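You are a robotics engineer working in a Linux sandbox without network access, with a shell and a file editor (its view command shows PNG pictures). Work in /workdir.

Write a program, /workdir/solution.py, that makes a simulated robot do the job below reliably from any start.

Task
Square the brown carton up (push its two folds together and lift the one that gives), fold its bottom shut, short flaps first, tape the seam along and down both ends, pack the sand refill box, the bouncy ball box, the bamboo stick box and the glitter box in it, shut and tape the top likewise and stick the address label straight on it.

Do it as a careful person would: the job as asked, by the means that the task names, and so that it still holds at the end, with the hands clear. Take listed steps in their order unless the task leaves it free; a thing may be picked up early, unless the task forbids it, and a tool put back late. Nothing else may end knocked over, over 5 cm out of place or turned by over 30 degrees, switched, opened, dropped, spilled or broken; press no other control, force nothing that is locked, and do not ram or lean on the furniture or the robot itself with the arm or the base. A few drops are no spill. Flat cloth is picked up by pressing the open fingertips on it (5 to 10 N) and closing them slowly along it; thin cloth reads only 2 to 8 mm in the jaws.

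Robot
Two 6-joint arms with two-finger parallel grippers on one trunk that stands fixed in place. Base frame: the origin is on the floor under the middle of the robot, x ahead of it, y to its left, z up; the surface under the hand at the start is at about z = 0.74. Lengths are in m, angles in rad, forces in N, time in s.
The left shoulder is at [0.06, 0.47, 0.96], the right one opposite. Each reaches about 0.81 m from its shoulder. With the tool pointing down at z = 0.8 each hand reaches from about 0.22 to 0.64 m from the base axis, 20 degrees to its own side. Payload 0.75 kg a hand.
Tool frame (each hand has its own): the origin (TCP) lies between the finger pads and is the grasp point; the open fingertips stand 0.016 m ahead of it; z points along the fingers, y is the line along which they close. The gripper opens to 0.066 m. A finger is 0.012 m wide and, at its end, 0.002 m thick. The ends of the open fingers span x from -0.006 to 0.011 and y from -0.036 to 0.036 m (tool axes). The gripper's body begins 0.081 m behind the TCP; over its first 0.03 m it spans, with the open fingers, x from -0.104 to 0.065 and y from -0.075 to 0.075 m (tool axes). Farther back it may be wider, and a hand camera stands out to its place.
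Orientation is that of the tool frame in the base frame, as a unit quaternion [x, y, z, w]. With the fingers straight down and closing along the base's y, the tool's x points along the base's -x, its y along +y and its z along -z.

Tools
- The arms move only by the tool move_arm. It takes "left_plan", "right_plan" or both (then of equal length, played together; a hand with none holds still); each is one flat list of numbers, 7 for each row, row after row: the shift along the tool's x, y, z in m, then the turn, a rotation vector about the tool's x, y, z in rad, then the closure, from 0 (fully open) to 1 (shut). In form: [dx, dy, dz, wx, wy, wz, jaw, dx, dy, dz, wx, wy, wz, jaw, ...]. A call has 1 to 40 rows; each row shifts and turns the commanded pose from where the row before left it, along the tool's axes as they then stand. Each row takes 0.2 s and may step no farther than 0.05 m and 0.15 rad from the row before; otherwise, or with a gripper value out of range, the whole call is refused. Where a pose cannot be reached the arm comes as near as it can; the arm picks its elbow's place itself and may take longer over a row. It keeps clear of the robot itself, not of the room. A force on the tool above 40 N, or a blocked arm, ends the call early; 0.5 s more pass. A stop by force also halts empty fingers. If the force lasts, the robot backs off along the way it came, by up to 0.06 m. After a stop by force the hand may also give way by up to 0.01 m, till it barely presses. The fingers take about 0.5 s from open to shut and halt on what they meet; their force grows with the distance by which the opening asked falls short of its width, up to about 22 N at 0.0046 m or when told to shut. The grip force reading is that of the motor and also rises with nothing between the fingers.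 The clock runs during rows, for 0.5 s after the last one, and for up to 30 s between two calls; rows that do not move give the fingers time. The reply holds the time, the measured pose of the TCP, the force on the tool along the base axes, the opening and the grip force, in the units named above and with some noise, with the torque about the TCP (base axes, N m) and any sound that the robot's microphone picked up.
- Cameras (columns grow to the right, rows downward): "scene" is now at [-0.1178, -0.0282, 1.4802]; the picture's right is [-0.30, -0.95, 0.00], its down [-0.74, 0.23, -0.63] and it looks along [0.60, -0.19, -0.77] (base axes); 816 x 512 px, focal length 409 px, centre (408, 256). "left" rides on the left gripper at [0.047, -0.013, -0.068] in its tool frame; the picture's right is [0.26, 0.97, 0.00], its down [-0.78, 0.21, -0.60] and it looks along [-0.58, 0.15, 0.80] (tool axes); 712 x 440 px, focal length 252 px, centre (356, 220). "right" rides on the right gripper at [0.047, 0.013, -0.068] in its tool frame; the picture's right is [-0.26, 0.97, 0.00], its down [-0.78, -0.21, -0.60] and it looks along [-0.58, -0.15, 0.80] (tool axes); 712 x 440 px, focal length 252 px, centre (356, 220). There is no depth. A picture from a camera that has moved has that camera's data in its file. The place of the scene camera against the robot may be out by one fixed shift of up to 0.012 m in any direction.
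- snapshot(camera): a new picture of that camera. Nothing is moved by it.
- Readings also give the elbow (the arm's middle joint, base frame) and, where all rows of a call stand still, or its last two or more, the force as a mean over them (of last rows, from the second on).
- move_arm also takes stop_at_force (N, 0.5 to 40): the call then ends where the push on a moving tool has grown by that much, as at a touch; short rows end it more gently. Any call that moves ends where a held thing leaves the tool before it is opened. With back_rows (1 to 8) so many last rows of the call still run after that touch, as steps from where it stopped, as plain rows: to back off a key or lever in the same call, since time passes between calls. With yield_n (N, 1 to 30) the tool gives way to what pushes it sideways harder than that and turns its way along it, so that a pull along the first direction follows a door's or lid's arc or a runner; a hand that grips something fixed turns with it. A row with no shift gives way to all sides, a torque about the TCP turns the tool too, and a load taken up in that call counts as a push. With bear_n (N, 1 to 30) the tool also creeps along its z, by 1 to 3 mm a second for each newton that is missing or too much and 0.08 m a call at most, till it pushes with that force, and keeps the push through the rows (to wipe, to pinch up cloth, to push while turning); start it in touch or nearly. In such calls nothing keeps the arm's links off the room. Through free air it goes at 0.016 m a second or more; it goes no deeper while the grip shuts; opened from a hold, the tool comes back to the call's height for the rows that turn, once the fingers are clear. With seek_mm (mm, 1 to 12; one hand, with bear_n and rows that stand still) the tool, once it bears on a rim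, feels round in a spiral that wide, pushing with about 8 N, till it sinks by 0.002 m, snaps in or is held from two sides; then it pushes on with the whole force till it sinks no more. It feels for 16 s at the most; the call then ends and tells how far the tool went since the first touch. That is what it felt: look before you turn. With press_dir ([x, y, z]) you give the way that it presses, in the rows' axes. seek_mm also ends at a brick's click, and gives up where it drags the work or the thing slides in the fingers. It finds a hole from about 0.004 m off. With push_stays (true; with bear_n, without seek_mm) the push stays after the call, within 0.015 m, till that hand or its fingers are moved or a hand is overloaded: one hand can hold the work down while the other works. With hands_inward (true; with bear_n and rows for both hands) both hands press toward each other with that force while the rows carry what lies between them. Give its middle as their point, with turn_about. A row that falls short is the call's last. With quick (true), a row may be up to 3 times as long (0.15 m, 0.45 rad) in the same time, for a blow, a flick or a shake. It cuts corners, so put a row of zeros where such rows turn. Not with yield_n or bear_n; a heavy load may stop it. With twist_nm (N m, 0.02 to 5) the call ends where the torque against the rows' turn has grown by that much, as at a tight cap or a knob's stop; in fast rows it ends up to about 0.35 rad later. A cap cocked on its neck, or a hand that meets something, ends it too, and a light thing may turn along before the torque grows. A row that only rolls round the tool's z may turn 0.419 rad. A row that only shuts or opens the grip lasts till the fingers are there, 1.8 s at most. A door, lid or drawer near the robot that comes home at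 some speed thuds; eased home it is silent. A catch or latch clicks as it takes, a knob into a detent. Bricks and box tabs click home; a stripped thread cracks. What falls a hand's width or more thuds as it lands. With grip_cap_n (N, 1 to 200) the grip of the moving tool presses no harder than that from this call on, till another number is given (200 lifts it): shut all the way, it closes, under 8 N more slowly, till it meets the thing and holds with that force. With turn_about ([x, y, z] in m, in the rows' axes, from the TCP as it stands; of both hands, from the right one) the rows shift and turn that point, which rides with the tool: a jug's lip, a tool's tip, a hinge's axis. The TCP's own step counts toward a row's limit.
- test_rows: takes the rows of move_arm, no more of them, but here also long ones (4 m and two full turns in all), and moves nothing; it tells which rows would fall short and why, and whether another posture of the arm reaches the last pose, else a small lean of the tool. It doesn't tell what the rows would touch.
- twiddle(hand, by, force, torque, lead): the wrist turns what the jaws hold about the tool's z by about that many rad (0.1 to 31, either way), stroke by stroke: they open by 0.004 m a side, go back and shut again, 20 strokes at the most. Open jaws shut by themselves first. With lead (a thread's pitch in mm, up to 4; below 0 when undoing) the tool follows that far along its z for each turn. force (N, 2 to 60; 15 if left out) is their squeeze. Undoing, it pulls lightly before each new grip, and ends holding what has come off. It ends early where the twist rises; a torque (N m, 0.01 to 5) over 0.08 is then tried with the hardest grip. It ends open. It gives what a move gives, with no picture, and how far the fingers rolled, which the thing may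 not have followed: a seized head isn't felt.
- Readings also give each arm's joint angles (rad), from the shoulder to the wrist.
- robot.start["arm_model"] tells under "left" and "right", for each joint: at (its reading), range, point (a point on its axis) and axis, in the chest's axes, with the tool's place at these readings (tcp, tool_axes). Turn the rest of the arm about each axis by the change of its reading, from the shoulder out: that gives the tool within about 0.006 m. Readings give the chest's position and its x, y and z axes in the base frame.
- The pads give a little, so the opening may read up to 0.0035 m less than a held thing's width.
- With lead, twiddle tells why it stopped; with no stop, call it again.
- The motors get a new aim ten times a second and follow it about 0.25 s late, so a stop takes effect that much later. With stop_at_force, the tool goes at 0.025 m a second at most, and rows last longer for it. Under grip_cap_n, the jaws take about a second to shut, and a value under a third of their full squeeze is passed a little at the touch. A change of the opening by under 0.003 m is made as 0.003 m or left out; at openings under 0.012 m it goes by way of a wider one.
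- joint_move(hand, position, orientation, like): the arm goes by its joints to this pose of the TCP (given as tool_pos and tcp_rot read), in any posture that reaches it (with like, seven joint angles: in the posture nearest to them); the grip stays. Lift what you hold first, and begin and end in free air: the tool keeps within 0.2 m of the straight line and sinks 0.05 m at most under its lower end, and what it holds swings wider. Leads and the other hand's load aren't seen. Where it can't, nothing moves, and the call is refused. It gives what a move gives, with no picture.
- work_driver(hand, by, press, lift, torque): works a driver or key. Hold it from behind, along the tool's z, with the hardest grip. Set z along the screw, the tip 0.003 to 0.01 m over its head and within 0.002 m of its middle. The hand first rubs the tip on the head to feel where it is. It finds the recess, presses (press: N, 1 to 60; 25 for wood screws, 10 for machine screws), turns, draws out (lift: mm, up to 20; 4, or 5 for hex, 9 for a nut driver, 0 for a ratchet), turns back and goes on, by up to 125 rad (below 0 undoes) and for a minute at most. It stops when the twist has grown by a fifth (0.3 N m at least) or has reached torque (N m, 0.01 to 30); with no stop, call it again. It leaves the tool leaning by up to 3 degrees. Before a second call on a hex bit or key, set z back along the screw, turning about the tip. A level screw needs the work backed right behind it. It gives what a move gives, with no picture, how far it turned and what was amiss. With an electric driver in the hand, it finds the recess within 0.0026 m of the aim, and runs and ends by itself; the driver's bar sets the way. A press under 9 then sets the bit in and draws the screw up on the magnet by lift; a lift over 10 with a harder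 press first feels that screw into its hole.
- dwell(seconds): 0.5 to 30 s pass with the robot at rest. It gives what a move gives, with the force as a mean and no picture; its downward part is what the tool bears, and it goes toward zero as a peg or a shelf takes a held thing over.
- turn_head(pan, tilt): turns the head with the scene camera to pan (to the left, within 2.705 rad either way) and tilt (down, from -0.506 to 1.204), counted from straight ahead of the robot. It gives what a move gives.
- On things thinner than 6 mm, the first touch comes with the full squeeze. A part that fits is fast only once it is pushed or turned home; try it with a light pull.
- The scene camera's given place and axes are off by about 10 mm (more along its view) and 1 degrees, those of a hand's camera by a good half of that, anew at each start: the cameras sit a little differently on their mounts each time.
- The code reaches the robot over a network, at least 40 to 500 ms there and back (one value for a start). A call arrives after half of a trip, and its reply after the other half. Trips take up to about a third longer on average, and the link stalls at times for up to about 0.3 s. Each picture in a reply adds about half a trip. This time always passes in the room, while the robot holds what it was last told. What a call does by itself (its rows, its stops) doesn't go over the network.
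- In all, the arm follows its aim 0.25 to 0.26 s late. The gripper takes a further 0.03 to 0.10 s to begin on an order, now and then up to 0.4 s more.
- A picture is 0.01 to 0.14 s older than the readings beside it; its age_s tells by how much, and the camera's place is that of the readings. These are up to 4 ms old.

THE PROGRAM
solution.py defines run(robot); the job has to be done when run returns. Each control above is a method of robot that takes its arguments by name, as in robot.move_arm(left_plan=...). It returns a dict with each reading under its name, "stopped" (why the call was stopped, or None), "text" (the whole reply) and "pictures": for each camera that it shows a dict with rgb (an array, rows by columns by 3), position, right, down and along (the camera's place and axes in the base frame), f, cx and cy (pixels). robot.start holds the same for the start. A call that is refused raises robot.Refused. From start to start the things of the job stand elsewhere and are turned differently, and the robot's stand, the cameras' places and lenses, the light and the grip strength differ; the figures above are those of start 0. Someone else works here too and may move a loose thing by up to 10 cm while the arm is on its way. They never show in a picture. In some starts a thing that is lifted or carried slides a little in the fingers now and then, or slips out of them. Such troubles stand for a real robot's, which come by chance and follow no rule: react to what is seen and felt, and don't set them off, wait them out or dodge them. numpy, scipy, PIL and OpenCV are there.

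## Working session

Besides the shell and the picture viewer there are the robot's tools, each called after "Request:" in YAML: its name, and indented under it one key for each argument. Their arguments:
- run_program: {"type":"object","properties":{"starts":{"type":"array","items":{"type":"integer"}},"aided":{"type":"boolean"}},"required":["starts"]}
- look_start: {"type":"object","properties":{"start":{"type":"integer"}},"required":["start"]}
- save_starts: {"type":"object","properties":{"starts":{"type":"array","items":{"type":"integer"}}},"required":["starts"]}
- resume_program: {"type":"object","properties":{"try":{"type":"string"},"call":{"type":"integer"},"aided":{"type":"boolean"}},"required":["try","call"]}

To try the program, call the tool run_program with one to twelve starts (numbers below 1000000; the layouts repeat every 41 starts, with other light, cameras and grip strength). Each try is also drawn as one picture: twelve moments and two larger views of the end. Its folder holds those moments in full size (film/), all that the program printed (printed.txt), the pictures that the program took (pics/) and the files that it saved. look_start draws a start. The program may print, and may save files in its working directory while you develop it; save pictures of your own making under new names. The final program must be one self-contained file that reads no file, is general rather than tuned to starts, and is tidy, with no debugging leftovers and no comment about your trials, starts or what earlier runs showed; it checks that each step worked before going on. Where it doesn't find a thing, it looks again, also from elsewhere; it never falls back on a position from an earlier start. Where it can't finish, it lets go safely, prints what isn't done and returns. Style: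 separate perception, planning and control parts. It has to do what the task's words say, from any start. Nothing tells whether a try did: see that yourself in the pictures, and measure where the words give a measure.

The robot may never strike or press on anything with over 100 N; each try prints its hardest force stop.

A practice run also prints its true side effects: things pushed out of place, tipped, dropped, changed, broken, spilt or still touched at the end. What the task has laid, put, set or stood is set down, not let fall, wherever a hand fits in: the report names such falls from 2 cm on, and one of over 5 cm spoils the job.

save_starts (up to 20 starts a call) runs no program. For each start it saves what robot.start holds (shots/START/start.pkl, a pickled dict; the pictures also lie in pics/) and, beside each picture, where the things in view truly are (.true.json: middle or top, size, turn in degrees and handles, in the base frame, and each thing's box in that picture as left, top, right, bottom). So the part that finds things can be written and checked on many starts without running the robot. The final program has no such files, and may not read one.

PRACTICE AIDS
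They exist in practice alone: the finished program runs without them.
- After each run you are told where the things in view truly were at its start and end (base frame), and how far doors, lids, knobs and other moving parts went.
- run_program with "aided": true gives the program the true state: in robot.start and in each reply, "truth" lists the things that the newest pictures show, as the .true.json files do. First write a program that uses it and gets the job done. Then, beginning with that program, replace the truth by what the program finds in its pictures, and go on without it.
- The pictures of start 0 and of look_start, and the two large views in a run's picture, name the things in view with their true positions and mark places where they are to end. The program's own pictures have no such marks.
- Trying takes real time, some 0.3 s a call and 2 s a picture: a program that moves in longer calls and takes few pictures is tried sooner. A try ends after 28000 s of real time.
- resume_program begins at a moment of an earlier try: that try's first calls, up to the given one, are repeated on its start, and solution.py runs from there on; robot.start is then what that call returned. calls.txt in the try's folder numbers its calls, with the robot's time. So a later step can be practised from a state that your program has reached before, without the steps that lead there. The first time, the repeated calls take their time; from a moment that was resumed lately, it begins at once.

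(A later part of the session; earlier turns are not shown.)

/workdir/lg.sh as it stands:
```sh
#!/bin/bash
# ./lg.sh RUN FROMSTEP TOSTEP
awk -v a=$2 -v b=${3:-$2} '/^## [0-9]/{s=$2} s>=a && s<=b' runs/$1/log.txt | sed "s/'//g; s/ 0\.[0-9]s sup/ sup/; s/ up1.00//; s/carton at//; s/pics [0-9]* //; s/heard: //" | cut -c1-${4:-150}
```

Request:
run_program:
  starts: [31,32,33,34,35,36,37,38,39,40,61,62]
  aided: false

```text
start 31: the program ran to its end; ended at 1044 s after 651 calls; force stops 0; side effects: none; picture: runs/081_start31/film.png
truly, at the start (base frame, m): brown carton middle [0.41, -0.109, 0.742], turned -104.0 degrees; sand refill box middle [0.319, 0.175, 0.758], turned 155.0 degrees; brown carton inside top [0.367, -0.098, 0.813], turned -104.0 degrees; bouncy ball box middle [0.453, 0.183, 0.757], turned 141.0 degrees; bamboo stick box middle [0.34, 0.058, 0.755], turned -104.0 degrees; glitter box middle [0.446, 0.063, 0.756], turned -111.0 degrees; address label middle [0.597, 0.139, 0.815], turned -106.0 degrees; brown carton front bottom flap middle [0.326, -0.088, 0.742], turned to 0.0 degrees (shut 90.0, open 0.0); brown carton left bottom flap middle [0.338, -0.06, 0.748], turned to 0.0 degrees (shut 90.0, open 0.0); brown carton back bottom flap middle [0.292, -0.224, 0.751], turned to 0.0 degrees (shut 90.0, open 0.0); brown carton left wall middle [0.418, -0.08, 0.748], turned to 2.0 degrees (shut 90.0, open 0.0); brown carton back wall middle [0.376, -0.245, 0.751], turned to 178.0 degrees (shut 90.0, open 0.0); brown carton left top flap middle [0.498, -0.1, 0.748], turned to 0.0 degrees (shut 90.0, open 0.0); brown carton front top flap middle [0.494, -0.13, 0.742], turned to 0.0 degrees (shut 90.0, open 0.0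); brown carton back top flap middle [0.46, -0.266, 0.751], turned to 0.0 degrees (shut 90.0, open 0.0); label feeder middle [0.622, 0.132, 0.777], turned -106.0 degrees
truly, at the end (base frame, m): address label middle [0.366, -0.112, 0.845], turned -140.0 degrees; brown carton right top flap middle [0.411, -0.168, 0.839], turned to 90.0 degrees (shut 90.0, open 0.0); brown carton back top flap middle [0.343, -0.141, 0.843], turned to 90.2 degrees (shut 90.0, open 0.0); brown carton back wall middle [0.315, -0.163, 0.792], turned to 91.4 degrees (shut 90.0, open 0.0); brown carton right wall middle [0.434, -0.195, 0.792], turned to 88.6 degrees (shut 90.0, open 0.0); red tape gun middle [0.494, -0.41, 0.769], turned 31.0 degrees; brown carton front top flap middle [0.397, -0.092, 0.843], turned to 90.3 degrees (shut 90.0, open 0.0); brown carton left top flap middle [0.328, -0.065, 0.839], turned to 89.9 degrees (shut 90.0, open 0.0); brown carton left wall middle [0.305, -0.038, 0.792], turned to 88.6 degrees (shut 90.0, open 0.0)
truly, parts that move: brown carton front bottom flap turns from 90 (shut) to 0 (open) degrees: 0 at the start, -3 to 90.3 on the way, 90 at the end; brown carton left bottom flap turns from 90 (shut) to 0 (open) degrees: 0 at the start, 0 to 120.6 on the way, 89.7 at the end; brown carton back bottom flap turns from 90 (shut) to 0 (open) degrees: 0 at the start, -1.4 to 90.4 on the way, 90 at the end; brown carton left wall turns from 90 (shut) to 0 (open) degrees: 2 at the start, 2 to 135 on the way, 88.6 at the end; brown carton back wall turns from 90 (shut) to 0 (open) degrees: 178 at the start, 45 to 178 on the way, 91.4 at the end; brown carton left top flap turns from 90 (shut) to 0 (open) degrees: 0 at the start, -0.1 to 105.3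 on the way, 89.9 at the end; brown carton front top flap turns from 90 (shut) to 0 (open) degrees: 0 at the start, -53.4 to 90.4 on the way, 90.3 at the end; brown carton back top flap turns from 90 (shut) to 0 (open) degrees: 0 at the start, -45.8 to 90.3 on the way, 90.2 at the end

start 32: the program ran to its end; ended at 985 s after 538 calls; force stops 0; side effects: none; picture: runs/081_start32/film.png
truly, at the start (base frame, m): brown carton middle [0.466, -0.169, 0.742], turned -90.0 degrees; sand refill box middle [0.351, 0.134, 0.758], turned -97.0 degrees; brown carton inside top [0.422, -0.169, 0.813], turned -90.0 degrees; bouncy ball box middle [0.52, 0.128, 0.757], turned 24.0 degrees; bamboo stick box middle [0.374, -0.011, 0.755], turned 21.0 degrees; glitter box middle [0.502, 0.019, 0.756], turned -80.0 degrees; address label middle [0.633, 0.08, 0.815], turned -90.0 degrees; brown carton left bottom flap middle [0.384, -0.139, 0.748], turned to 0.0 degrees (shut 90.0, open 0.0); brown carton front bottom flap middle [0.38, -0.169, 0.742], turned to 0.0 degrees (shut 90.0, open 0.0); brown carton left wall middle [0.467, -0.139, 0.748], turned to 2.0 degrees (shut 90.0, open 0.0); brown carton back bottom flap middle [0.379, -0.309, 0.751], turned to 0.0 degrees (shut 90.0, open 0.0); brown carton back wall middle [0.465, -0.309, 0.751], turned to 178.0 degrees (shut 90.0, open 0.0); brown carton left top flap middle [0.549, -0.14, 0.748], turned to 0.0 degrees (shut 90.0, open 0.0); brown carton front top flap middle [0.553, -0.17, 0.742], turned to 0.0 degrees (shut 90.0, open 0.0); brown carton back top flap middle [0.552, -0.31, 0.751], turned to 0.0 degrees (shut 90.0, open 0.0); label feeder middle [0.659, 0.079, 0.777], turned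 -90.0 degrees
truly, at the end (base frame, m): address label middle [0.359, -0.105, 0.845], turned -141.0 degrees; brown carton right top flap middle [0.403, -0.162, 0.839], turned to 90.0 degrees (shut 90.0, open 0.0); brown carton back top flap middle [0.335, -0.135, 0.843], turned to 90.2 degrees (shut 90.0, open 0.0); brown carton back wall middle [0.308, -0.158, 0.792], turned to 91.7 degrees (shut 90.0, open 0.0); brown carton right wall middle [0.427, -0.189, 0.792], turned to 88.3 degrees (shut 90.0, open 0.0); red tape gun middle [0.482, -0.511, 0.769], turned 11.0 degrees; brown carton front top flap middle [0.388, -0.086, 0.843], turned to 90.3 degrees (shut 90.0, open 0.0); brown carton left top flap middle [0.32, -0.059, 0.839], turned to 90.0 degrees (shut 90.0, open 0.0); brown carton left wall middle [0.296, -0.032, 0.792], turned to 88.3 degrees (shut 90.0, open 0.0)
truly, parts that move: brown carton left bottom flap turns from 90 (shut) to 0 (open) degrees: 0 at the start, 0 to 121.9 on the way, 89.7 at the end; brown carton front bottom flap turns from 90 (shut) to 0 (open) degrees: 0 at the start, -2.8 to 90.3 on the way, 90 at the end; brown carton left wall turns from 90 (shut) to 0 (open) degrees: 2 at the start, 2 to 135 on the way, 88.3 at the end; brown carton back bottom flap turns from 90 (shut) to 0 (open) degrees: 0 at the start, 0 to 90.4 on the way, 90 at the end; brown carton back wall turns from 90 (shut) to 0 (open) degrees: 178 at the start, 45 to 178 on the way, 91.7 at the end; brown carton left top flap turns from 90 (shut) to 0 (open) degrees: 0 at the start, -0.2 to 108.5 on the way, 90 at the end; brown carton front top flap turns from 90 (shut) to 0 (open) degrees: 0 at the start, -53.8 to 90.4 on the way, 90.3 at the end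; brown carton back top flap turns from 90 (shut) to 0 (open) degrees: 0 at the start, -45.6 to 90.3 on the way, 90.2 at the end

start 33: the program ran to its end; ended at 908 s after 547 calls; force stops 0; side effects: none; picture: runs/081_start33/film.png
truly, at the start (base frame, m): brown carton middle [0.384, -0.1, 0.742], turned -93.0 degrees; sand refill box middle [0.388, 0.186, 0.758], turned 23.0 degrees; brown carton inside top [0.34, -0.097, 0.813], turned -93.0 degrees; bouncy ball box middle [0.481, 0.183, 0.757], turned -172.0 degrees; bamboo stick box middle [0.339, 0.059, 0.755], turned -102.0 degrees; glitter box middle [0.459, 0.074, 0.756], turned -72.0 degrees; address label middle [0.567, 0.089, 0.815], turned -98.0 degrees; brown carton back bottom flap middle [0.291, -0.235, 0.751], turned to 0.0 degrees (shut 90.0, open 0.0); brown carton front bottom flap middle [0.298, -0.095, 0.742], turned to 0.0 degrees (shut 90.0, open 0.0); brown carton left bottom flap middle [0.303, -0.065, 0.748], turned to 0.0 degrees (shut 90.0, open 0.0); brown carton back wall middle [0.377, -0.239, 0.751], turned to 178.0 degrees (shut 90.0, open 0.0); brown carton left wall middle [0.386, -0.07, 0.748], turned to 2.0 degrees (shut 90.0, open 0.0); brown carton back top flap middle [0.463, -0.244, 0.751], turned to 0.0 degrees (shut 90.0, open 0.0); brown carton left top flap middle [0.468, -0.074, 0.748], turned to 0.0 degrees (shut 90.0, open 0.0); brown carton front top flap middle [0.47, -0.104, 0.742], turned to 0.0 degrees (shut 90.0, open 0.0); label feeder middle [0.593, 0.085, 0.777], turned -98.0 degrees
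truly, at the end (base frame, m): address label middle [0.372, -0.12, 0.845], turned -140.0 degrees; brown carton right top flap middle [0.416, -0.167, 0.839], turned to 90.0 degrees (shut 90.0, open 0.0); brown carton back top flap middle [0.347, -0.14, 0.843], turned to 90.2 degrees (shut 90.0, open 0.0); red tape gun middle [0.447, -0.478, 0.769], turned 15.0 degrees; brown carton back wall middle [0.32, -0.163, 0.792], turned to 90.9 degrees (shut 90.0, open 0.0); brown carton right wall middle [0.439, -0.194, 0.792], turned to 89.1 degrees (shut 90.0, open 0.0); brown carton front top flap middle [0.401, -0.092, 0.843], turned to 90.3 degrees (shut 90.0, open 0.0); brown carton left top flap middle [0.331, -0.065, 0.839], turned to 90.0 degrees (shut 90.0, open 0.0); brown carton left wall middle [0.308, -0.038, 0.792], turned to 89.1 degrees (shut 90.0, open 0.0)
truly, parts that move: brown carton back bottom flap turns from 90 (shut) to 0 (open) degrees: 0 at the start, -0.4 to 90.4 on the way, 90 at the end; brown carton front bottom flap turns from 90 (shut) to 0 (open) degrees: 0 at the start, -2.7 to 90.3 on the way, 90 at the end; brown carton left bottom flap turns from 90 (shut) to 0 (open) degrees: 0 at the start, 0 to 118.3 on the way, 89.7 at the end; brown carton back wall turns from 90 (shut) to 0 (open) degrees: 178 at the start, 45 to 178 on the way, 90.9 at the end; brown carton left wall turns from 90 (shut) to 0 (open) degrees: 2 at the start, 2 to 135 on the way, 89.1 at the end; brown carton back top flap turns from 90 (shut) to 0 (open) degrees: 0 at the start, -45.1 to 90.3 on the way, 90.2 at the end; brown carton left top flap turns from 90 (shut) to 0 (open) degrees: 0 at the start, 0 to 107 on the way, 90 at the end; brown carton front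 top flap turns from 90 (shut) to 0 (open) degrees: 0 at the start, -53.2 to 90.4 on the way, 90.3 at the end

start 34: the program ran to its end; ended at 1000 s after 539 calls; force stops 0; side effects: none; picture: runs/081_start34/film.png
truly, at the start (base frame, m): brown carton middle [0.398, -0.14, 0.742], turned -90.0 degrees; sand refill box middle [0.298, 0.158, 0.758], turned 89.0 degrees; brown carton inside top [0.353, -0.14, 0.813], turned -90.0 degrees; bouncy ball box middle [0.459, 0.167, 0.757], turned 122.0 degrees; bamboo stick box middle [0.298, 0.035, 0.755], turned -92.0 degrees; glitter box middle [0.428, 0.009, 0.756], turned -69.0 degrees; address label middle [0.558, 0.08, 0.815], turned -90.0 degrees; brown carton left wall middle [0.398, -0.11, 0.748], turned to 2.0 degrees (shut 90.0, open 0.0); brown carton back wall middle [0.398, -0.28, 0.751], turned to 178.0 degrees (shut 90.0, open 0.0); brown carton left bottom flap middle [0.316, -0.11, 0.748], turned to 0.0 degrees (shut 90.0, open 0.0); brown carton front bottom flap middle [0.312, -0.14, 0.742], turned to 0.0 degrees (shut 90.0, open 0.0); brown carton back bottom flap middle [0.312, -0.28, 0.751], turned to 0.0 degrees (shut 90.0, open 0.0); brown carton left top flap middle [0.48, -0.11, 0.748], turned to 0.0 degrees (shut 90.0, open 0.0); brown carton front top flap middle [0.484, -0.14, 0.742], turned to 0.0 degrees (shut 90.0, open 0.0); brown carton back top flap middle [0.484, -0.28, 0.751], turned to 0.0 degrees (shut 90.0, open 0.0); label feeder middle [0.584, 0.08, 0.777], turned -90.0 degrees
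truly, at the end (base frame, m): address label middle [0.356, -0.117, 0.845], turned -138.0 degrees; brown carton right top flap middle [0.406, -0.173, 0.839], turned to 90.0 degrees (shut 90.0, open 0.0); brown carton back top flap middle [0.337, -0.146, 0.843], turned to 90.2 degrees (shut 90.0, open 0.0); red tape gun middle [0.422, -0.503, 0.769], turned 6.0 degrees; brown carton back wall middle [0.309, -0.169, 0.792], turned to 90.9 degrees (shut 90.0, open 0.0); brown carton right wall middle [0.429, -0.201, 0.792], turned to 89.1 degrees (shut 90.0, open 0.0); brown carton front top flap middle [0.391, -0.098, 0.843], turned to 90.3 degrees (shut 90.0, open 0.0); brown carton left top flap middle [0.322, -0.071, 0.839], turned to 90.0 degrees (shut 90.0, open 0.0); brown carton left wall middle [0.299, -0.044, 0.792], turned to 89.1 degrees (shut 90.0, open 0.0)
truly, parts that move: brown carton left wall turns from 90 (shut) to 0 (open) degrees: 2 at the start, 2 to 135 on the way, 89.1 at the end; brown carton back wall turns from 90 (shut) to 0 (open) degrees: 178 at the start, 45 to 178 on the way, 90.9 at the end; brown carton left bottom flap turns from 90 (shut) to 0 (open) degrees: 0 at the start, 0 to 99.1 on the way, 89.7 at the end; brown carton front bottom flap turns from 90 (shut) to 0 (open) degrees: 0 at the start, -8.3 to 90.3 on the way, 90 at the end; brown carton back bottom flap turns from 90 (shut) to 0 (open) degrees: 0 at the start, -3.5 to 90.4 on the way, 90 at the end; brown carton left top flap turns from 90 (shut) to 0 (open) degrees: 0 at the start, 0 to 107.9 on the way, 90 at the end; brown carton front top flap turns from 90 (shut) to 0 (open) degrees: 0 at the start, -53.7 to 90.4 on the way, 90.3 at the end; brown carton back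 top flap turns from 90 (shut) to 0 (open) degrees: 0 at the start, -41.1 to 90.3 on the way, 90.2 at the end

start 35: the program ran to its end; ended at 891 s after 532 calls; force stops 0; side effects: none; picture: runs/081_start35/film.png
truly, at the start (base frame, m): sand refill box middle [0.307, 0.19, 0.758], turned 170.0 degrees; brown carton inside top [0.4, -0.108, 0.813], turned -121.0 degrees; bouncy ball box middle [0.398, 0.197, 0.757], turned 36.0 degrees; bamboo stick box middle [0.388, 0.08, 0.755], turned -18.0 degrees; glitter box middle [0.503, 0.077, 0.756], turned 49.0 degrees; address label middle [0.628, 0.157, 0.815], turned -79.0 degrees; brown carton back bottom flap middle [0.292, -0.206, 0.751], turned to 0.0 degrees (shut 90.0, open 0.0); brown carton front bottom flap middle [0.364, -0.086, 0.742], turned to 0.0 degrees (shut 90.0, open 0.0); brown carton left bottom flap middle [0.383, -0.062, 0.748], turned to 0.0 degrees (shut 90.0, open 0.0); brown carton back wall middle [0.366, -0.25, 0.751], turned to 178.0 degrees (shut 90.0, open 0.0); brown carton left wall middle [0.454, -0.105, 0.748], turned to 2.0 degrees (shut 90.0, open 0.0); brown carton back top flap middle [0.44, -0.295, 0.751], turned to 0.0 degrees (shut 90.0, open 0.0); brown carton left top flap middle [0.524, -0.148, 0.748], turned to 0.0 degrees (shut 90.0, open 0.0); brown carton front top flap middle [0.512, -0.175, 0.742], turned to 0.0 degrees (shut 90.0, open 0.0)
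truly, at the end (base frame, m): address label middle [0.363, -0.114, 0.845], turned -145.0 degrees; brown carton right top flap middle [0.405, -0.171, 0.839], turned to 90.0 degrees (shut 90.0, open 0.0); brown carton back top flap middle [0.338, -0.139, 0.843], turned to 90.2 degrees (shut 90.0, open 0.0); brown carton right wall middle [0.426, -0.2, 0.792], turned to 88.9 degrees (shut 90.0, open 0.0); brown carton back wall middle [0.309, -0.16, 0.792], turned to 91.1 degrees (shut 90.0, open 0.0); red tape gun middle [0.515, -0.472, 0.769], turned 15.0 degrees; brown carton front top flap middle [0.395, -0.095, 0.843], turned to 90.3 degrees (shut 90.0, open 0.0); brown carton left top flap middle [0.329, -0.063, 0.839], turned to 90.0 degrees (shut 90.0, open 0.0); brown carton left wall middle [0.307, -0.034, 0.792], turned to 88.9 degrees (shut 90.0, open 0.0)
truly, parts that move: brown carton back bottom flap turns from 90 (shut) to 0 (open) degrees: 0 at the start, -1 to 90.4 on the way, 90 at the end; brown carton front bottom flap turns from 90 (shut) to 0 (open) degrees: 0 at the start, -2.8 to 90.3 on the way, 90 at the end; brown carton left bottom flap turns from 90 (shut) to 0 (open) degrees: 0 at the start, 0 to 124.4 on the way, 89.7 at the end; brown carton back wall turns from 90 (shut) to 0 (open) degrees: 178 at the start, 45 to 178 on the way, 91.1 at the end; brown carton left wall turns from 90 (shut) to 0 (open) degrees: 2 at the start, 2 to 135 on the way, 88.9 at the end; brown carton back top flap turns from 90 (shut) to 0 (open) degrees: 0 at the start, -40.9 to 90.3 on the way, 90.2 at the end; brown carton left top flap turns from 90 (shut) to 0 (open) degrees: 0 at the start, -0.3 to 109.5 on the way, 90 at the end; brown carton front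 top flap turns from 90 (shut) to 0 (open) degrees: 0 at the start, -53.6 to 90.4 on the way, 90.3 at the end

start 36: the program ran to its end; ended at 1024 s after 587 calls; force stops 0; side effects: none; picture: runs/081_start36/film.png
truly, at the start (base frame, m): brown carton middle [0.389, -0.117, 0.742], turned -99.0 degrees; sand refill box middle [0.339, 0.168, 0.758], turned 37.0 degrees; brown carton inside top [0.345, -0.11, 0.813], turned -99.0 degrees; bouncy ball box middle [0.485, 0.182, 0.757], turned -74.0 degrees; bamboo stick box middle [0.347, 0.059, 0.755], turned -18.0 degrees; glitter box middle [0.459, 0.07, 0.756], turned 168.0 degrees; address label middle [0.668, 0.11, 0.815], turned -81.0 degrees; brown carton back wall middle [0.367, -0.256, 0.751], turned to 178.0 degrees (shut 90.0, open 0.0); brown carton back bottom flap middle [0.282, -0.242, 0.751], turned to 0.0 degrees (shut 90.0, open 0.0); brown carton back top flap middle [0.452, -0.269, 0.751], turned to 0.0 degrees (shut 90.0, open 0.0); brown carton left wall middle [0.394, -0.088, 0.748], turned to 2.0 degrees (shut 90.0, open 0.0); brown carton front bottom flap middle [0.304, -0.104, 0.742], turned to 0.0 degrees (shut 90.0, open 0.0); brown carton left bottom flap middle [0.313, -0.075, 0.748], turned to 0.0 degrees (shut 90.0, open 0.0); brown carton front top flap middle [0.474, -0.131, 0.742], turned to 0.0 degrees (shut 90.0, open 0.0); brown carton left top flap middle [0.475, -0.101, 0.748], turned to 0.0 degrees (shut 90.0, open 0.0); red tape gun middle [0.52, -0.466, 0.769], turned 12.0 degrees
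truly, at the end (base frame, m): address label middle [0.668, 0.11, 0.815], turned -81.0 degrees; brown carton right top flap middle [0.41, -0.169, 0.839], turned to 90.0 degrees (shut 90.0, open 0.0); brown carton back top flap middle [0.343, -0.141, 0.843], turned to 90.1 degrees (shut 90.0, open 0.0); brown carton right wall middle [0.433, -0.196, 0.792], turned to 87.7 degrees (shut 90.0, open 0.0); brown carton back wall middle [0.315, -0.163, 0.792], turned to 92.3 degrees (shut 90.0, open 0.0); red tape gun middle [0.517, -0.462, 0.769], turned 20.0 degrees; brown carton front top flap middle [0.396, -0.092, 0.843], turned to 90.3 degrees (shut 90.0, open 0.0); brown carton left top flap middle [0.329, -0.064, 0.839], turned to 90.0 degrees (shut 90.0, open 0.0); brown carton left wall middle [0.306, -0.037, 0.792], turned to 87.7 degrees (shut 90.0, open 0.0)
truly, parts that move: brown carton back wall turns from 90 (shut) to 0 (open) degrees: 178 at the start, 45 to 178 on the way, 92.3 at the end; brown carton back bottom flap turns from 90 (shut) to 0 (open) degrees: 0 at the start, -2 to 90.4 on the way, 90 at the end; brown carton back top flap turns from 90 (shut) to 0 (open) degrees: 0 at the start, -38.7 to 90.3 on the way, 90.1 at the end; brown carton left wall turns from 90 (shut) to 0 (open) degrees: 2 at the start, 2 to 135 on the way, 87.7 at the end; brown carton front bottom flap turns from 90 (shut) to 0 (open) degrees: 0 at the start, -3.1 to 90.4 on the way, 90 at the end; brown carton left bottom flap turns from 90 (shut) to 0 (open) degrees: 0 at the start, 0 to 122.5 on the way, 89.7 at the end; brown carton front top flap turns from 90 (shut) to 0 (open) degrees: 0 at the start, -53.9 to 90.4 on the way, 90.3 at the end; brown carton left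 top flap turns from 90 (shut) to 0 (open) degrees: 0 at the start, -0.5 to 110.3 on the way, 90 at the end

start 37: the program ran to its end; ended at 1078 s after 530 calls; force stops 0; side effects: none; picture: runs/081_start37/film.png
truly, at the start (base frame, m): brown carton middle [0.372, -0.095, 0.742], turned -81.0 degrees; sand refill box middle [0.317, 0.206, 0.758], turned -102.0 degrees; brown carton inside top [0.328, -0.102, 0.813], turned -81.0 degrees; bouncy ball box middle [0.46, 0.157, 0.757], turned -98.0 degrees; bamboo stick box middle [0.321, 0.065, 0.755], turned -110.0 degrees; glitter box middle [0.55, 0.005, 0.756], turned 64.0 degrees; address label middle [0.631, 0.144, 0.815], turned -97.0 degrees; brown carton left wall middle [0.368, -0.066, 0.748], turned to 2.0 degrees (shut 90.0, open 0.0); brown carton left bottom flap middle [0.286, -0.079, 0.748], turned to 0.0 degrees (shut 90.0, open 0.0); brown carton front bottom flap middle [0.287, -0.109, 0.742], turned to 0.0 degrees (shut 90.0, open 0.0); brown carton left top flap middle [0.449, -0.053, 0.748], turned to 0.0 degrees (shut 90.0, open 0.0); brown carton back wall middle [0.394, -0.234, 0.751], turned to 178.0 degrees (shut 90.0, open 0.0); brown carton back bottom flap middle [0.309, -0.247, 0.751], turned to 0.0 degrees (shut 90.0, open 0.0); brown carton front top flap middle [0.457, -0.082, 0.742], turned to 0.0 degrees (shut 90.0, open 0.0); brown carton back top flap middle [0.479, -0.22, 0.751], turned to 0.0 degrees (shut 90.0, open 0.0); label feeder middle [0.657, 0.141, 0.777], turned -97.0 degrees
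truly, at the end (base frame, m): address label middle [0.377, -0.114, 0.845], turned -144.0 degrees; red tape gun middle [0.439, -0.413, 0.769], turned 18.0 degrees; brown carton right top flap middle [0.414, -0.171, 0.839], turned to 90.0 degrees (shut 90.0, open 0.0); brown carton back top flap middle [0.346, -0.139, 0.843], turned to 90.2 degrees (shut 90.0, open 0.0); brown carton right wall middle [0.435, -0.2, 0.792], turned to 89.5 degrees (shut 90.0, open 0.0); brown carton back wall middle [0.317, -0.16, 0.792], turned to 90.5 degrees (shut 90.0, open 0.0); brown carton front top flap middle [0.404, -0.095, 0.843], turned to 90.3 degrees (shut 90.0, open 0.0); brown carton left top flap middle [0.337, -0.063, 0.839], turned to 90.0 degrees (shut 90.0, open 0.0); brown carton left wall middle [0.315, -0.035, 0.792], turned to 89.5 degrees (shut 90.0, open 0.0)
truly, parts that move: brown carton left wall turns from 90 (shut) to 0 (open) degrees: 2 at the start, 2 to 135 on the way, 89.5 at the end; brown carton left bottom flap turns from 90 (shut) to 0 (open) degrees: 0 at the start, 0 to 122 on the way, 89.7 at the end; brown carton front bottom flap turns from 90 (shut) to 0 (open) degrees: 0 at the start, -2.8 to 90.4 on the way, 90 at the end; brown carton left top flap turns from 90 (shut) to 0 (open) degrees: 0 at the start, 0 to 110.3 on the way, 90 at the end; brown carton back wall turns from 90 (shut) to 0 (open) degrees: 178 at the start, 45 to 178 on the way, 90.5 at the end; brown carton back bottom flap turns from 90 (shut) to 0 (open) degrees: 0 at the start, -0.5 to 90.4 on the way, 90 at the end; brown carton front top flap turns from 90 (shut) to 0 (open) degrees: 0 at the start, -53.3 to 90.4 on the way, 90.3 at the end; brown carton back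 top flap turns from 90 (shut) to 0 (open) degrees: 0 at the start, -42.2 to 90.3 on the way, 90.2 at the end

start 38: the program crashed; ended at 1637 s after 927 calls; force stops 1, the hardest at 40 N; side effects: order label is still touched; picture: runs/081_start38/film.png
truly, at the start (base frame, m): brown carton middle [0.407, -0.103, 0.742], turned -67.0 degrees; sand refill box middle [0.315, 0.196, 0.758], turned 99.0 degrees; brown carton inside top [0.366, -0.121, 0.813], turned -67.0 degrees; bouncy ball box middle [0.458, 0.198, 0.757], turned 64.0 degrees; bamboo stick box middle [0.363, 0.102, 0.755], turned 48.0 degrees; glitter box middle [0.479, 0.084, 0.756], turned 170.0 degrees; address label middle [0.606, 0.13, 0.815], turned -70.0 degrees; brown carton left bottom flap middle [0.319, -0.108, 0.748], turned to 0.0 degrees (shut 90.0, open 0.0); brown carton front bottom flap middle [0.327, -0.137, 0.742], turned to 0.0 degrees (shut 90.0, open 0.0); label feeder middle [0.631, 0.139, 0.777], turned -70.0 degrees; brown carton left wall middle [0.395, -0.076, 0.748], turned to 2.0 degrees (shut 90.0, open 0.0); brown carton back bottom flap middle [0.382, -0.266, 0.751], turned to 0.0 degrees (shut 90.0, open 0.0); brown carton back wall middle [0.461, -0.232, 0.751], turned to 178.0 degrees (shut 90.0, open 0.0); brown carton left top flap middle [0.471, -0.043, 0.748], turned to 0.0 degrees (shut 90.0, open 0.0); brown carton front top flap middle [0.486, -0.069, 0.742], turned to 0.0 degrees (shut 90.0, open 0.0); brown carton back top flap middle [0.541, -0.198, 0.751], turned to 0.0 degrees (shut 90.0, open 0.0)
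truly, at the end (base frame, m): brown carton middle [0.418, -0.073, 0.792], turned -52.0 degrees; address label middle [0.363, -0.12, 0.855], turned -143.0 degrees; brown carton back top flap middle [0.335, -0.142, 0.843], turned to 90.1 degrees (shut 90.0, open 0.0); brown carton front top flap middle [0.39, -0.095, 0.843], turned to 90.3 degrees (shut 90.0, open 0.0); brown carton right top flap middle [0.403, -0.171, 0.839], turned to 90.0 degrees (shut 90.0, open 0.0); brown carton left wall middle [0.3, -0.038, 0.792], turned to 88.6 degrees (shut 90.0, open 0.0); brown carton back wall middle [0.307, -0.164, 0.792], turned to 91.4 degrees (shut 90.0, open 0.0); brown carton right wall middle [0.425, -0.199, 0.792], turned to 88.6 degrees (shut 90.0, open 0.0); label feeder middle [0.631, 0.139, 0.777], turned -70.0 degrees; red tape gun middle [0.521, -0.47, 0.769], turned -23.0 degrees
truly, parts that move: brown carton left bottom flap turns from 90 (shut) to 0 (open) degrees: 0 at the start, 0 to 124 on the way, 89.7 at the end; brown carton front bottom flap turns from 90 (shut) to 0 (open) degrees: 0 at the start, -3.2 to 90.3 on the way, 90 at the end; brown carton left wall turns from 90 (shut) to 0 (open) degrees: 2 at the start, 2 to 135 on the way, 88.6 at the end; brown carton back bottom flap turns from 90 (shut) to 0 (open) degrees: 0 at the start, -0.5 to 90.4 on the way, 89.9 at the end; brown carton back wall turns from 90 (shut) to 0 (open) degrees: 178 at the start, 45 to 178 on the way, 91.4 at the end; brown carton left top flap turns from 90 (shut) to 0 (open) degrees: 0 at the start, -0.5 to 109.1 on the way, 90 at the end; brown carton front top flap turns from 90 (shut) to 0 (open) degrees: 0 at the start, -53.6 to 90.4 on the way, 90.3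 at the end; brown carton back top flap turns from 90 (shut) to 0 (open) degrees: 0 at the start, -43.5 to 90.3 on the way, 90.1 at the end
Traceback (most recent call last):
  File "solution.py", line 2855, in run
    if job.attempt(logged): return
       ~~~~~~~~~~~^^^^^^^^
  File "solution.py", line 1920, in attempt
    return step()
  File "solution.py", line 2852, in logged
    try: step()
         ~~~~^^
  File "solution.py", line 2501, in label
    self.lay_label(rim, laying_run(rim, yaw - (turned or 0), flip))
    ~~~~~~~~~~~~~~^^^^^^^^^^^^^^^^^^^^^^^^^^^^^^^^^^^^^^^^^^^^^^^^^
  File "solution.py", line 2473, in lay_label
    rig.press("right", poses[:-2], vec(0, 0, TIP), forces[:-2])
    ~~~~~~~~~^^^^^^^^^^^^^^^^^^^^^^^^^^^^^^^^^^^^^^^^^^^^^^^^^^
  File "solution.py", line 1847, in press
    return self.play(**{hand: [pushing(hand, q, point, f) for q, f in zip(self.solve(hand, poses), forces)]})
           ~~~~~~~~~^^^^^^^^^^^^^^^^^^^^^^^^^^^^^^^^^^^^^^^^^^^^^^^^^^^^^^^^^^^^^^^^^^^^^^^^^^^^^^^^^^^^^^^^^
  File "solution.py", line 2817, in _logged_play
    r = _play(s, *a, **k)
  File "solution.py", line 1739, in play
    stopped, rows = self._run(rows)
                    ~~~~~~~~~^^^^^^
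  File "solution.py", line 1753, in _run
    stopped = self._call(rows[i:i + ROWS_PER_CALL])
  File "solution.py", line 1768, in _call
    self.reading = self.robot.move_arm(**plans)
                   ~~~~~~~~~~~~~~~~~~~^^^^^^^^^
  File "solution.py", line 2684, in call
    o = getattr(s.r, k)(**kw); s.last = o; s.t = o.get('t', s.t); s.pics += k == 'snapshot'
  File "solution.py", line 2641, in bark
    def bark(*a): raise SystemError('watchdog')
                  ^^^^^^^^^^^^^^^^^^^^^^^^^^^^^
SystemError: watchdog

start 39: the program ran to its end; ended at 1149 s after 678 calls; force stops 0; side effects: none; picture: runs/081_start39/film.png
truly, at the start (base frame, m): brown carton middle [0.329, -0.227, 0.742], turned -55.0 degrees; sand refill box middle [0.32, 0.073, 0.758], turned -125.0 degrees; brown carton inside top [0.293, -0.253, 0.813], turned -55.0 degrees; bouncy ball box middle [0.451, 0.081, 0.757], turned -140.0 degrees; bamboo stick box middle [0.3, -0.03, 0.755], turned -71.0 degrees; glitter box middle [0.447, -0.044, 0.756], turned -130.0 degrees; address label middle [0.592, 0.014, 0.815], turned -67.0 degrees; brown carton back wall middle [0.41, -0.342, 0.751], turned to 178.0 degrees (shut 90.0, open 0.0); brown carton back bottom flap middle [0.34, -0.392, 0.751], turned to 0.0 degrees (shut 90.0, open 0.0); brown carton left wall middle [0.312, -0.203, 0.748], turned to 2.0 degrees (shut 90.0, open 0.0); brown carton back top flap middle [0.481, -0.292, 0.751], turned to 0.0 degrees (shut 90.0, open 0.0); brown carton front bottom flap middle [0.259, -0.277, 0.742], turned to 0.0 degrees (shut 90.0, open 0.0); brown carton left bottom flap middle [0.245, -0.251, 0.748], turned to 0.0 degrees (shut 90.0, open 0.0); brown carton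 front top flap middle [0.4, -0.178, 0.742], turned to 0.0 degrees (shut 90.0, open 0.0); brown carton left top flap middle [0.379, -0.155, 0.748], turned to 0.0 degrees (shut 90.0, open 0.0); red tape gun middle [0.418, -0.59, 0.769], turned 16.0 degrees
truly, at the end (base frame, m): address label middle [0.368, -0.15, 0.845], turned -147.0 degrees; brown carton right top flap middle [0.403, -0.206, 0.839], turned to 90.0 degrees (shut 90.0, open 0.0); brown carton back top flap middle [0.338, -0.172, 0.843], turned to 90.2 degrees (shut 90.0, open 0.0); brown carton right wall middle [0.423, -0.236, 0.792], turned to 88.4 degrees (shut 90.0, open 0.0); brown carton back wall middle [0.308, -0.191, 0.792], turned to 91.6 degrees (shut 90.0, open 0.0); brown carton front top flap middle [0.397, -0.129, 0.843], turned to 90.3 degrees (shut 90.0, open 0.0); red tape gun middle [0.418, -0.59, 0.769], turned 16.0 degrees; brown carton left top flap middle [0.332, -0.095, 0.839], turned to 89.9 degrees (shut 90.0, open 0.0); brown carton left wall middle [0.312, -0.065, 0.792], turned to 88.4 degrees (shut 90.0, open 0.0)
truly, parts that move: brown carton back wall turns from 90 (shut) to 0 (open) degrees: 178 at the start, 45 to 178 on the way, 91.6 at the end; brown carton back bottom flap turns from 90 (shut) to 0 (open) degrees: 0 at the start, -1.8 to 90.4 on the way, 89.9 at the end; brown carton left wall turns from 90 (shut) to 0 (open) degrees: 2 at the start, 2 to 135 on the way, 88.4 at the end; brown carton back top flap turns from 90 (shut) to 0 (open) degrees: 0 at the start, -41.3 to 90.3 on the way, 90.2 at the end; brown carton front bottom flap turns from 90 (shut) to 0 (open) degrees: 0 at the start, -3.2 to 90.3 on the way, 90 at the end; brown carton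 left bottom flap turns from 90 (shut) to 0 (open) degrees: 0 at the start, -0.1 to 123.6 on the way, 89.7 at the end; brown carton front top flap turns from 90 (shut) to 0 (open) degrees: 0 at the start, -53.3 to 90.4 on the way, 90.3 at the end; brown carton left top flap turns from 90 (shut) to 0 (open) degrees: 0 at the start, -0.4 to 103.2 on the way, 89.9 at the end

start 40: the program ran to its end; ended at 956 s after 535 calls; force stops 0; side effects: none; picture: runs/081_start40/film.png
truly, at the start (base frame, m): sand refill box middle [0.306, 0.099, 0.758], turned -95.0 degrees; brown carton inside top [0.372, -0.199, 0.813], turned -101.0 degrees; bouncy ball box middle [0.51, 0.114, 0.757], turned -82.0 degrees; bamboo stick box middle [0.305, 0.013, 0.755], turned -30.0 degrees; glitter box middle [0.433, 0.011, 0.756], turned -95.0 degrees; address label middle [0.611, 0.035, 0.815], turned -94.0 degrees; brown carton back wall middle [0.391, -0.345, 0.751], turned to 178.0 degrees (shut 90.0, open 0.0); brown carton back bottom flap middle [0.306, -0.329, 0.751], turned to 0.0 degrees (shut 90.0, open 0.0); brown carton back top flap middle [0.476, -0.361, 0.751], turned to 0.0 degrees (shut 90.0, open 0.0); brown carton left wall middle [0.422, -0.178, 0.748], turned to 2.0 degrees (shut 90.0, open 0.0); brown carton front bottom flap middle [0.331, -0.191, 0.742], turned to 0.0 degrees (shut 90.0, open 0.0); brown carton left bottom flap middle [0.341, -0.163, 0.748], turned to 0.0 degrees (shut 90.0, open 0.0); brown carton front top flap middle [0.501, -0.223, 0.742], turned to 0.0 degrees (shut 90.0, open 0.0); brown carton left top flap middle [0.503, -0.193, 0.748], turned to 0.0 degrees (shut 90.0, open 0.0); red tape gun middle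 [0.425, -0.531, 0.769], turned 7.0 degrees; carton leaflet middle [0.723, -0.281, 0.873], turned -89.0 degrees
truly, at the end (base frame, m): brown carton middle [0.421, -0.065, 0.792], turned -53.0 degrees; address label middle [0.365, -0.107, 0.845], turned -143.0 degrees; brown carton right top flap middle [0.403, -0.162, 0.839], turned to 90.0 degrees (shut 90.0, open 0.0); brown carton back top flap middle [0.336, -0.131, 0.843], turned to 90.2 degrees (shut 90.0, open 0.0); brown carton right wall middle [0.425, -0.19, 0.792], turned to 89.0 degrees (shut 90.0, open 0.0); red tape gun middle [0.427, -0.532, 0.769], turned 9.0 degrees; brown carton back wall middle [0.307, -0.152, 0.792], turned to 91.0 degrees (shut 90.0, open 0.0); brown carton front top flap middle [0.393, -0.086, 0.843], turned to 90.3 degrees (shut 90.0, open 0.0); brown carton left top flap middle [0.325, -0.055, 0.839], turned to 90.0 degrees (shut 90.0, open 0.0); brown carton left wall middle [0.304, -0.027, 0.792], turned to 89.0 degrees (shut 90.0, open 0.0)
truly, parts that move: brown carton back wall turns from 90 (shut) to 0 (open) degrees: 178 at the start, 45 to 178 on the way, 91 at the end; brown carton back bottom flap turns from 90 (shut) to 0 (open) degrees: 0 at the start, -1 to 90.4 on the way, 90 at the end; brown carton back top flap turns from 90 (shut) to 0 (open) degrees: 0 at the start, -42.7 to 90.3 on the way, 90.2 at the end; brown carton left wall turns from 90 (shut) to 0 (open) degrees: 2 at the start, 2 to 135 on the way, 89 at the end; brown carton front bottom flap turns from 90 (shut) to 0 (open) degrees: 0 at the start, -2.5 to 90.3 on the way, 90 at the end; brown carton left bottom flap turns from 90 (shut) to 0 (open) degrees: 0 at the start, 0 to 120.6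 on the way, 89.7 at the end; brown carton front top flap turns from 90 (shut) to 0 (open) degrees: 0 at the start, -53.6 to 90.4 on the way, 90.3 at the end; brown carton left top flap turns from 90 (shut) to 0 (open) degrees: 0 at the start, 0 to 105.7 on the way, 90 at the end

start 61: the program ran to its end; ended at 898 s after 521 calls; force stops 0; side effects: none; picture: runs/081_start61/film.png
truly, at the start (base frame, m): brown carton middle [0.376, -0.074, 0.742], turned -87.0 degrees; sand refill box middle [0.634, -0.065, 0.758], turned -53.0 degrees; brown carton inside top [0.331, -0.077, 0.813], turned -87.0 degrees; bouncy ball box middle [0.342, 0.167, 0.757], turned -75.0 degrees; bamboo stick box middle [0.352, 0.07, 0.755], turned -87.0 degrees; glitter box middle [0.473, 0.121, 0.756], turned -63.0 degrees; address label middle [0.6, 0.137, 0.815], turned -89.0 degrees; brown carton back wall middle [0.383, -0.214, 0.751], turned to 178.0 degrees (shut 90.0, open 0.0); brown carton back top flap middle [0.469, -0.21, 0.751], turned to 0.0 degrees (shut 90.0, open 0.0); brown carton back bottom flap middle [0.297, -0.219, 0.751], turned to 0.0 degrees (shut 90.0, open 0.0); brown carton front top flap middle [0.462, -0.07, 0.742], turned to 0.0 degrees (shut 90.0, open 0.0); brown carton left wall middle [0.374, -0.044, 0.748], turned to 2.0 degrees (shut 90.0, open 0.0); brown carton front bottom flap middle [0.29, -0.079, 0.742], turned to 0.0 degrees (shut 90.0, open 0.0); brown carton left top flap middle [0.457, -0.04, 0.748], turned to 0.0 degrees (shut 90.0, open 0.0); brown carton left bottom flap middle [0.292, -0.048, 0.748], turned to 0.0 degrees (shut 90.0, open 0.0); red tape gun middle [0.516, -0.447, 0.769], turned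 17.0 degrees
truly, at the end (base frame, m): address label middle [0.369, -0.106, 0.845], turned -144.0 degrees; brown carton right top flap middle [0.413, -0.164, 0.839], turned to 90.0 degrees (shut 90.0, open 0.0); brown carton back top flap middle [0.345, -0.133, 0.843], turned to 90.2 degrees (shut 90.0, open 0.0); brown carton right wall middle [0.434, -0.192, 0.792], turned to 89.2 degrees (shut 90.0, open 0.0); brown carton back wall middle [0.316, -0.154, 0.792], turned to 90.8 degrees (shut 90.0, open 0.0); red tape gun middle [0.52, -0.439, 0.769], turned 24.0 degrees; brown carton front top flap middle [0.402, -0.088, 0.843], turned to 90.3 degrees (shut 90.0, open 0.0); brown carton left top flap middle [0.334, -0.058, 0.839], turned to 90.0 degrees (shut 90.0, open 0.0); brown carton left wall middle [0.312, -0.029, 0.792], turned to 89.2 degrees (shut 90.0, open 0.0)
truly, parts that move: brown carton back wall turns from 90 (shut) to 0 (open) degrees: 178 at the start, 45 to 178 on the way, 90.8 at the end; brown carton back top flap turns from 90 (shut) to 0 (open) degrees: 0 at the start, -44.8 to 90.3 on the way, 90.2 at the end; brown carton back bottom flap turns from 90 (shut) to 0 (open) degrees: 0 at the start, 0 to 90.4 on the way, 90 at the end; brown carton front top flap turns from 90 (shut) to 0 (open) degrees: 0 at the start, -53.6 to 90.4 on the way, 90.3 at the end; brown carton left wall turns from 90 (shut) to 0 (open) degrees: 2 at the start, 2 to 135 on the way, 89.2 at the end; brown carton front bottom flap turns from 90 (shut) to 0 (open) degrees: 0 at the start, -3.9 to 90.3 on the way, 90 at the end; brown carton left top flap turns from 90 (shut) to 0 (open) degrees: 0 at the start, -0.7 to 110.3 on the way, 90 at the end;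 brown carton left bottom flap turns from 90 (shut) to 0 (open) degrees: 0 at the start, 0 to 124.1 on the way, 89.7 at the end

start 62: the program ran to its end; ended at 918 s after 586 calls; force stops 0; side effects: none; picture: runs/081_start62/film.png
truly, at the start (base frame, m): brown carton middle [0.448, -0.09, 0.742], turned -90.0 degrees; sand refill box middle [0.336, 0.212, 0.758], turned 81.0 degrees; brown carton inside top [0.403, -0.09, 0.813], turned -90.0 degrees; bouncy ball box middle [0.512, 0.194, 0.757], turned -61.0 degrees; bamboo stick box middle [0.328, 0.066, 0.755], turned -128.0 degrees; glitter box middle [0.506, 0.055, 0.756], turned 129.0 degrees; address label middle [0.608, 0.13, 0.815], turned -90.0 degrees; brown carton left bottom flap middle [0.366, -0.06, 0.748], turned to 0.0 degrees (shut 90.0, open 0.0); brown carton front bottom flap middle [0.362, -0.09, 0.742], turned to 0.0 degrees (shut 90.0, open 0.0); brown carton left wall middle [0.448, -0.06, 0.748], turned to 2.0 degrees (shut 90.0, open 0.0); brown carton back bottom flap middle [0.362, -0.23, 0.751], turned to 0.0 degrees (shut 90.0, open 0.0); brown carton left top flap middle [0.53, -0.06, 0.748], turned to 0.0 degrees (shut 90.0, open 0.0); brown carton back wall middle [0.448, -0.23, 0.751], turned to 178.0 degrees (shut 90.0, open 0.0); label feeder middle [0.634, 0.13, 0.777], turned -90.0 degrees; brown carton front top flap middle [0.534, -0.09, 0.742], turned to 0.0 degrees (shut 90.0, open 0.0)
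truly, at the end (base frame, m): address label middle [0.354, -0.114, 0.845], turned -141.0 degrees; brown carton right top flap middle [0.394, -0.17, 0.839], turned to 89.9 degrees (shut 90.0, open 0.0); brown carton back top flap middle [0.324, -0.143, 0.843], turned to 90.2 degrees (shut 90.0, open 0.0); red tape gun middle [0.463, -0.443, 0.769], turned 20.0 degrees; brown carton back wall middle [0.297, -0.166, 0.792], turned to 90.8 degrees (shut 90.0, open 0.0); brown carton right wall middle [0.417, -0.197, 0.792], turned to 89.2 degrees (shut 90.0, open 0.0); brown carton front top flap middle [0.379, -0.095, 0.843], turned to 90.3 degrees (shut 90.0, open 0.0); brown carton left top flap middle [0.31, -0.068, 0.839], turned to 89.9 degrees (shut 90.0, open 0.0); brown carton left wall middle [0.287, -0.041, 0.792], turned to 89.2 degrees (shut 90.0, open 0.0)
truly, parts that move: brown carton left bottom flap turns from 90 (shut) to 0 (open) degrees: 0 at the start, 0 to 120.7 on the way, 89.7 at the end; brown carton front bottom flap turns from 90 (shut) to 0 (open) degrees: 0 at the start, -2.4 to 90.3 on the way, 90 at the end; brown carton left wall turns from 90 (shut) to 0 (open) degrees: 2 at the start, 2 to 135 on the way, 89.2 at the end; brown carton back bottom flap turns from 90 (shut) to 0 (open) degrees: 0 at the start, 0 to 90.4 on the way, 90 at the end; brown carton left top flap turns from 90 (shut) to 0 (open) degrees: 0 at the start, 0 to 106.1 on the way, 89.9 at the end; brown carton back wall turns from 90 (shut) to 0 (open) degrees: 178 at the start, 45 to 178 on the way, 90.8 at the end; brown carton front top flap turns from 90 (shut) to 0 (open) degrees: 0 at the start, -53.8 to 90.4 on the way, 90.3 at the end; brown carton back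 top flap turns from 90 (shut) to 0 (open) degrees: 0 at the start, -35.9 to 90.3 on the way, 90.2 at the end
```

```bash
cd /workdir; ./lg.sh 081_start36 15 16 220 | head -120
```

```text
## 15 stick the label on: t885 call 501 real 1655
t893 sl sup0.78 label moved [-5 1 0]-0.2 err False
t908 slr sup0.95 [365 -116 792] yaw127 th93 fl[90 87 85 85]
t908 label in hand None true None
!! TROUBLE t908 stick the label on the label is not in the fingers []
t920 s sup0.89 [366 -116 792] yaw128 th92 fl[85 85 79 84]
t920 s sup0.94 gun moved [-2 -0 -1]-0.0 err False
t920 s sup0.91 label moved [7 -1 0]0.4 err False
t926 sl sup0.80 label moved [-6 0 0]-0.3 err False
t942 slr sup0.92 [365 -116 792] yaw127 th93 fl[85 87 83 85]
t942 label in hand None true None
!! TROUBLE t942 stick the label on the label is not in the fingers []
t954 s sup0.91 [365 -116 792] yaw128 th92 fl[82 85 77 84]
t954 s sup0.94 gun moved [0 -0 0]0.0 err False
t954 s sup0.91 label moved [6 -0 0]0.3 err False
t960 sl sup0.78 label moved [-6 0 0]-0.4 err False
t977 slr sup0.92 [365 -116 792] yaw128 th93 fl[82 87 81 85]
t977 label in hand None true None
!! TROUBLE t977 stick the label on the label is not in the fingers []
t989 s sup0.92 [366 -116 792] yaw128 th92 fl[81 85 76 84]
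t989 s sup0.94 gun moved [-0 0 0]-0.0 err False
t989 s sup0.91 label moved [6 -0 0]0.3 err False
t995 sl sup0.77 label moved [-6 0 0]-0.4 err False
t1011 slr sup0.92 [365 -116 792] yaw128 th93 fl[81 87 80 85]
t1011 label in hand None true None
!! TROUBLE t1011 stick the label on the label is not in the fingers []
t1023 s sup0.92 [366 -116 792] yaw128 th92 fl[80 85 75 84]
t1023 s sup0.95 gun moved [-0 -0 0]0.0 err False
```

```bash
cd /workdir; grep -E "TROUBLE|BAD|STOP|## done" runs/081_start38/log.txt | grep -v "left the tool" | cut -c1-220; echo; grep -E "TROUBLE|BAD|STOP" runs/081_start*/log.txt | grep -v "left the tool" | grep -v start38 | cut -c1-220
```

```text
!! TROUBLE t451 square the carton up the carton does not come square []
   t534.1 STOP stopped in row 8 (right hand): the force on the tool passed its limit at 40 N (the readings are from after the
!! TROUBLE t759 square the carton up the carton does not come square []

runs/081_start36/log.txt:!! TROUBLE t908 stick the label on the label is not in the fingers []
runs/081_start36/log.txt:!! TROUBLE t942 stick the label on the label is not in the fingers []
runs/081_start36/log.txt:!! TROUBLE t977 stick the label on the label is not in the fingers []
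runs/081_start36/log.txt:!! TROUBLE t1011 stick the label on the label is not in the fingers []
runs/081_start62/log.txt:!! TROUBLE t841 stick the label on the label is not in the fingers []
```

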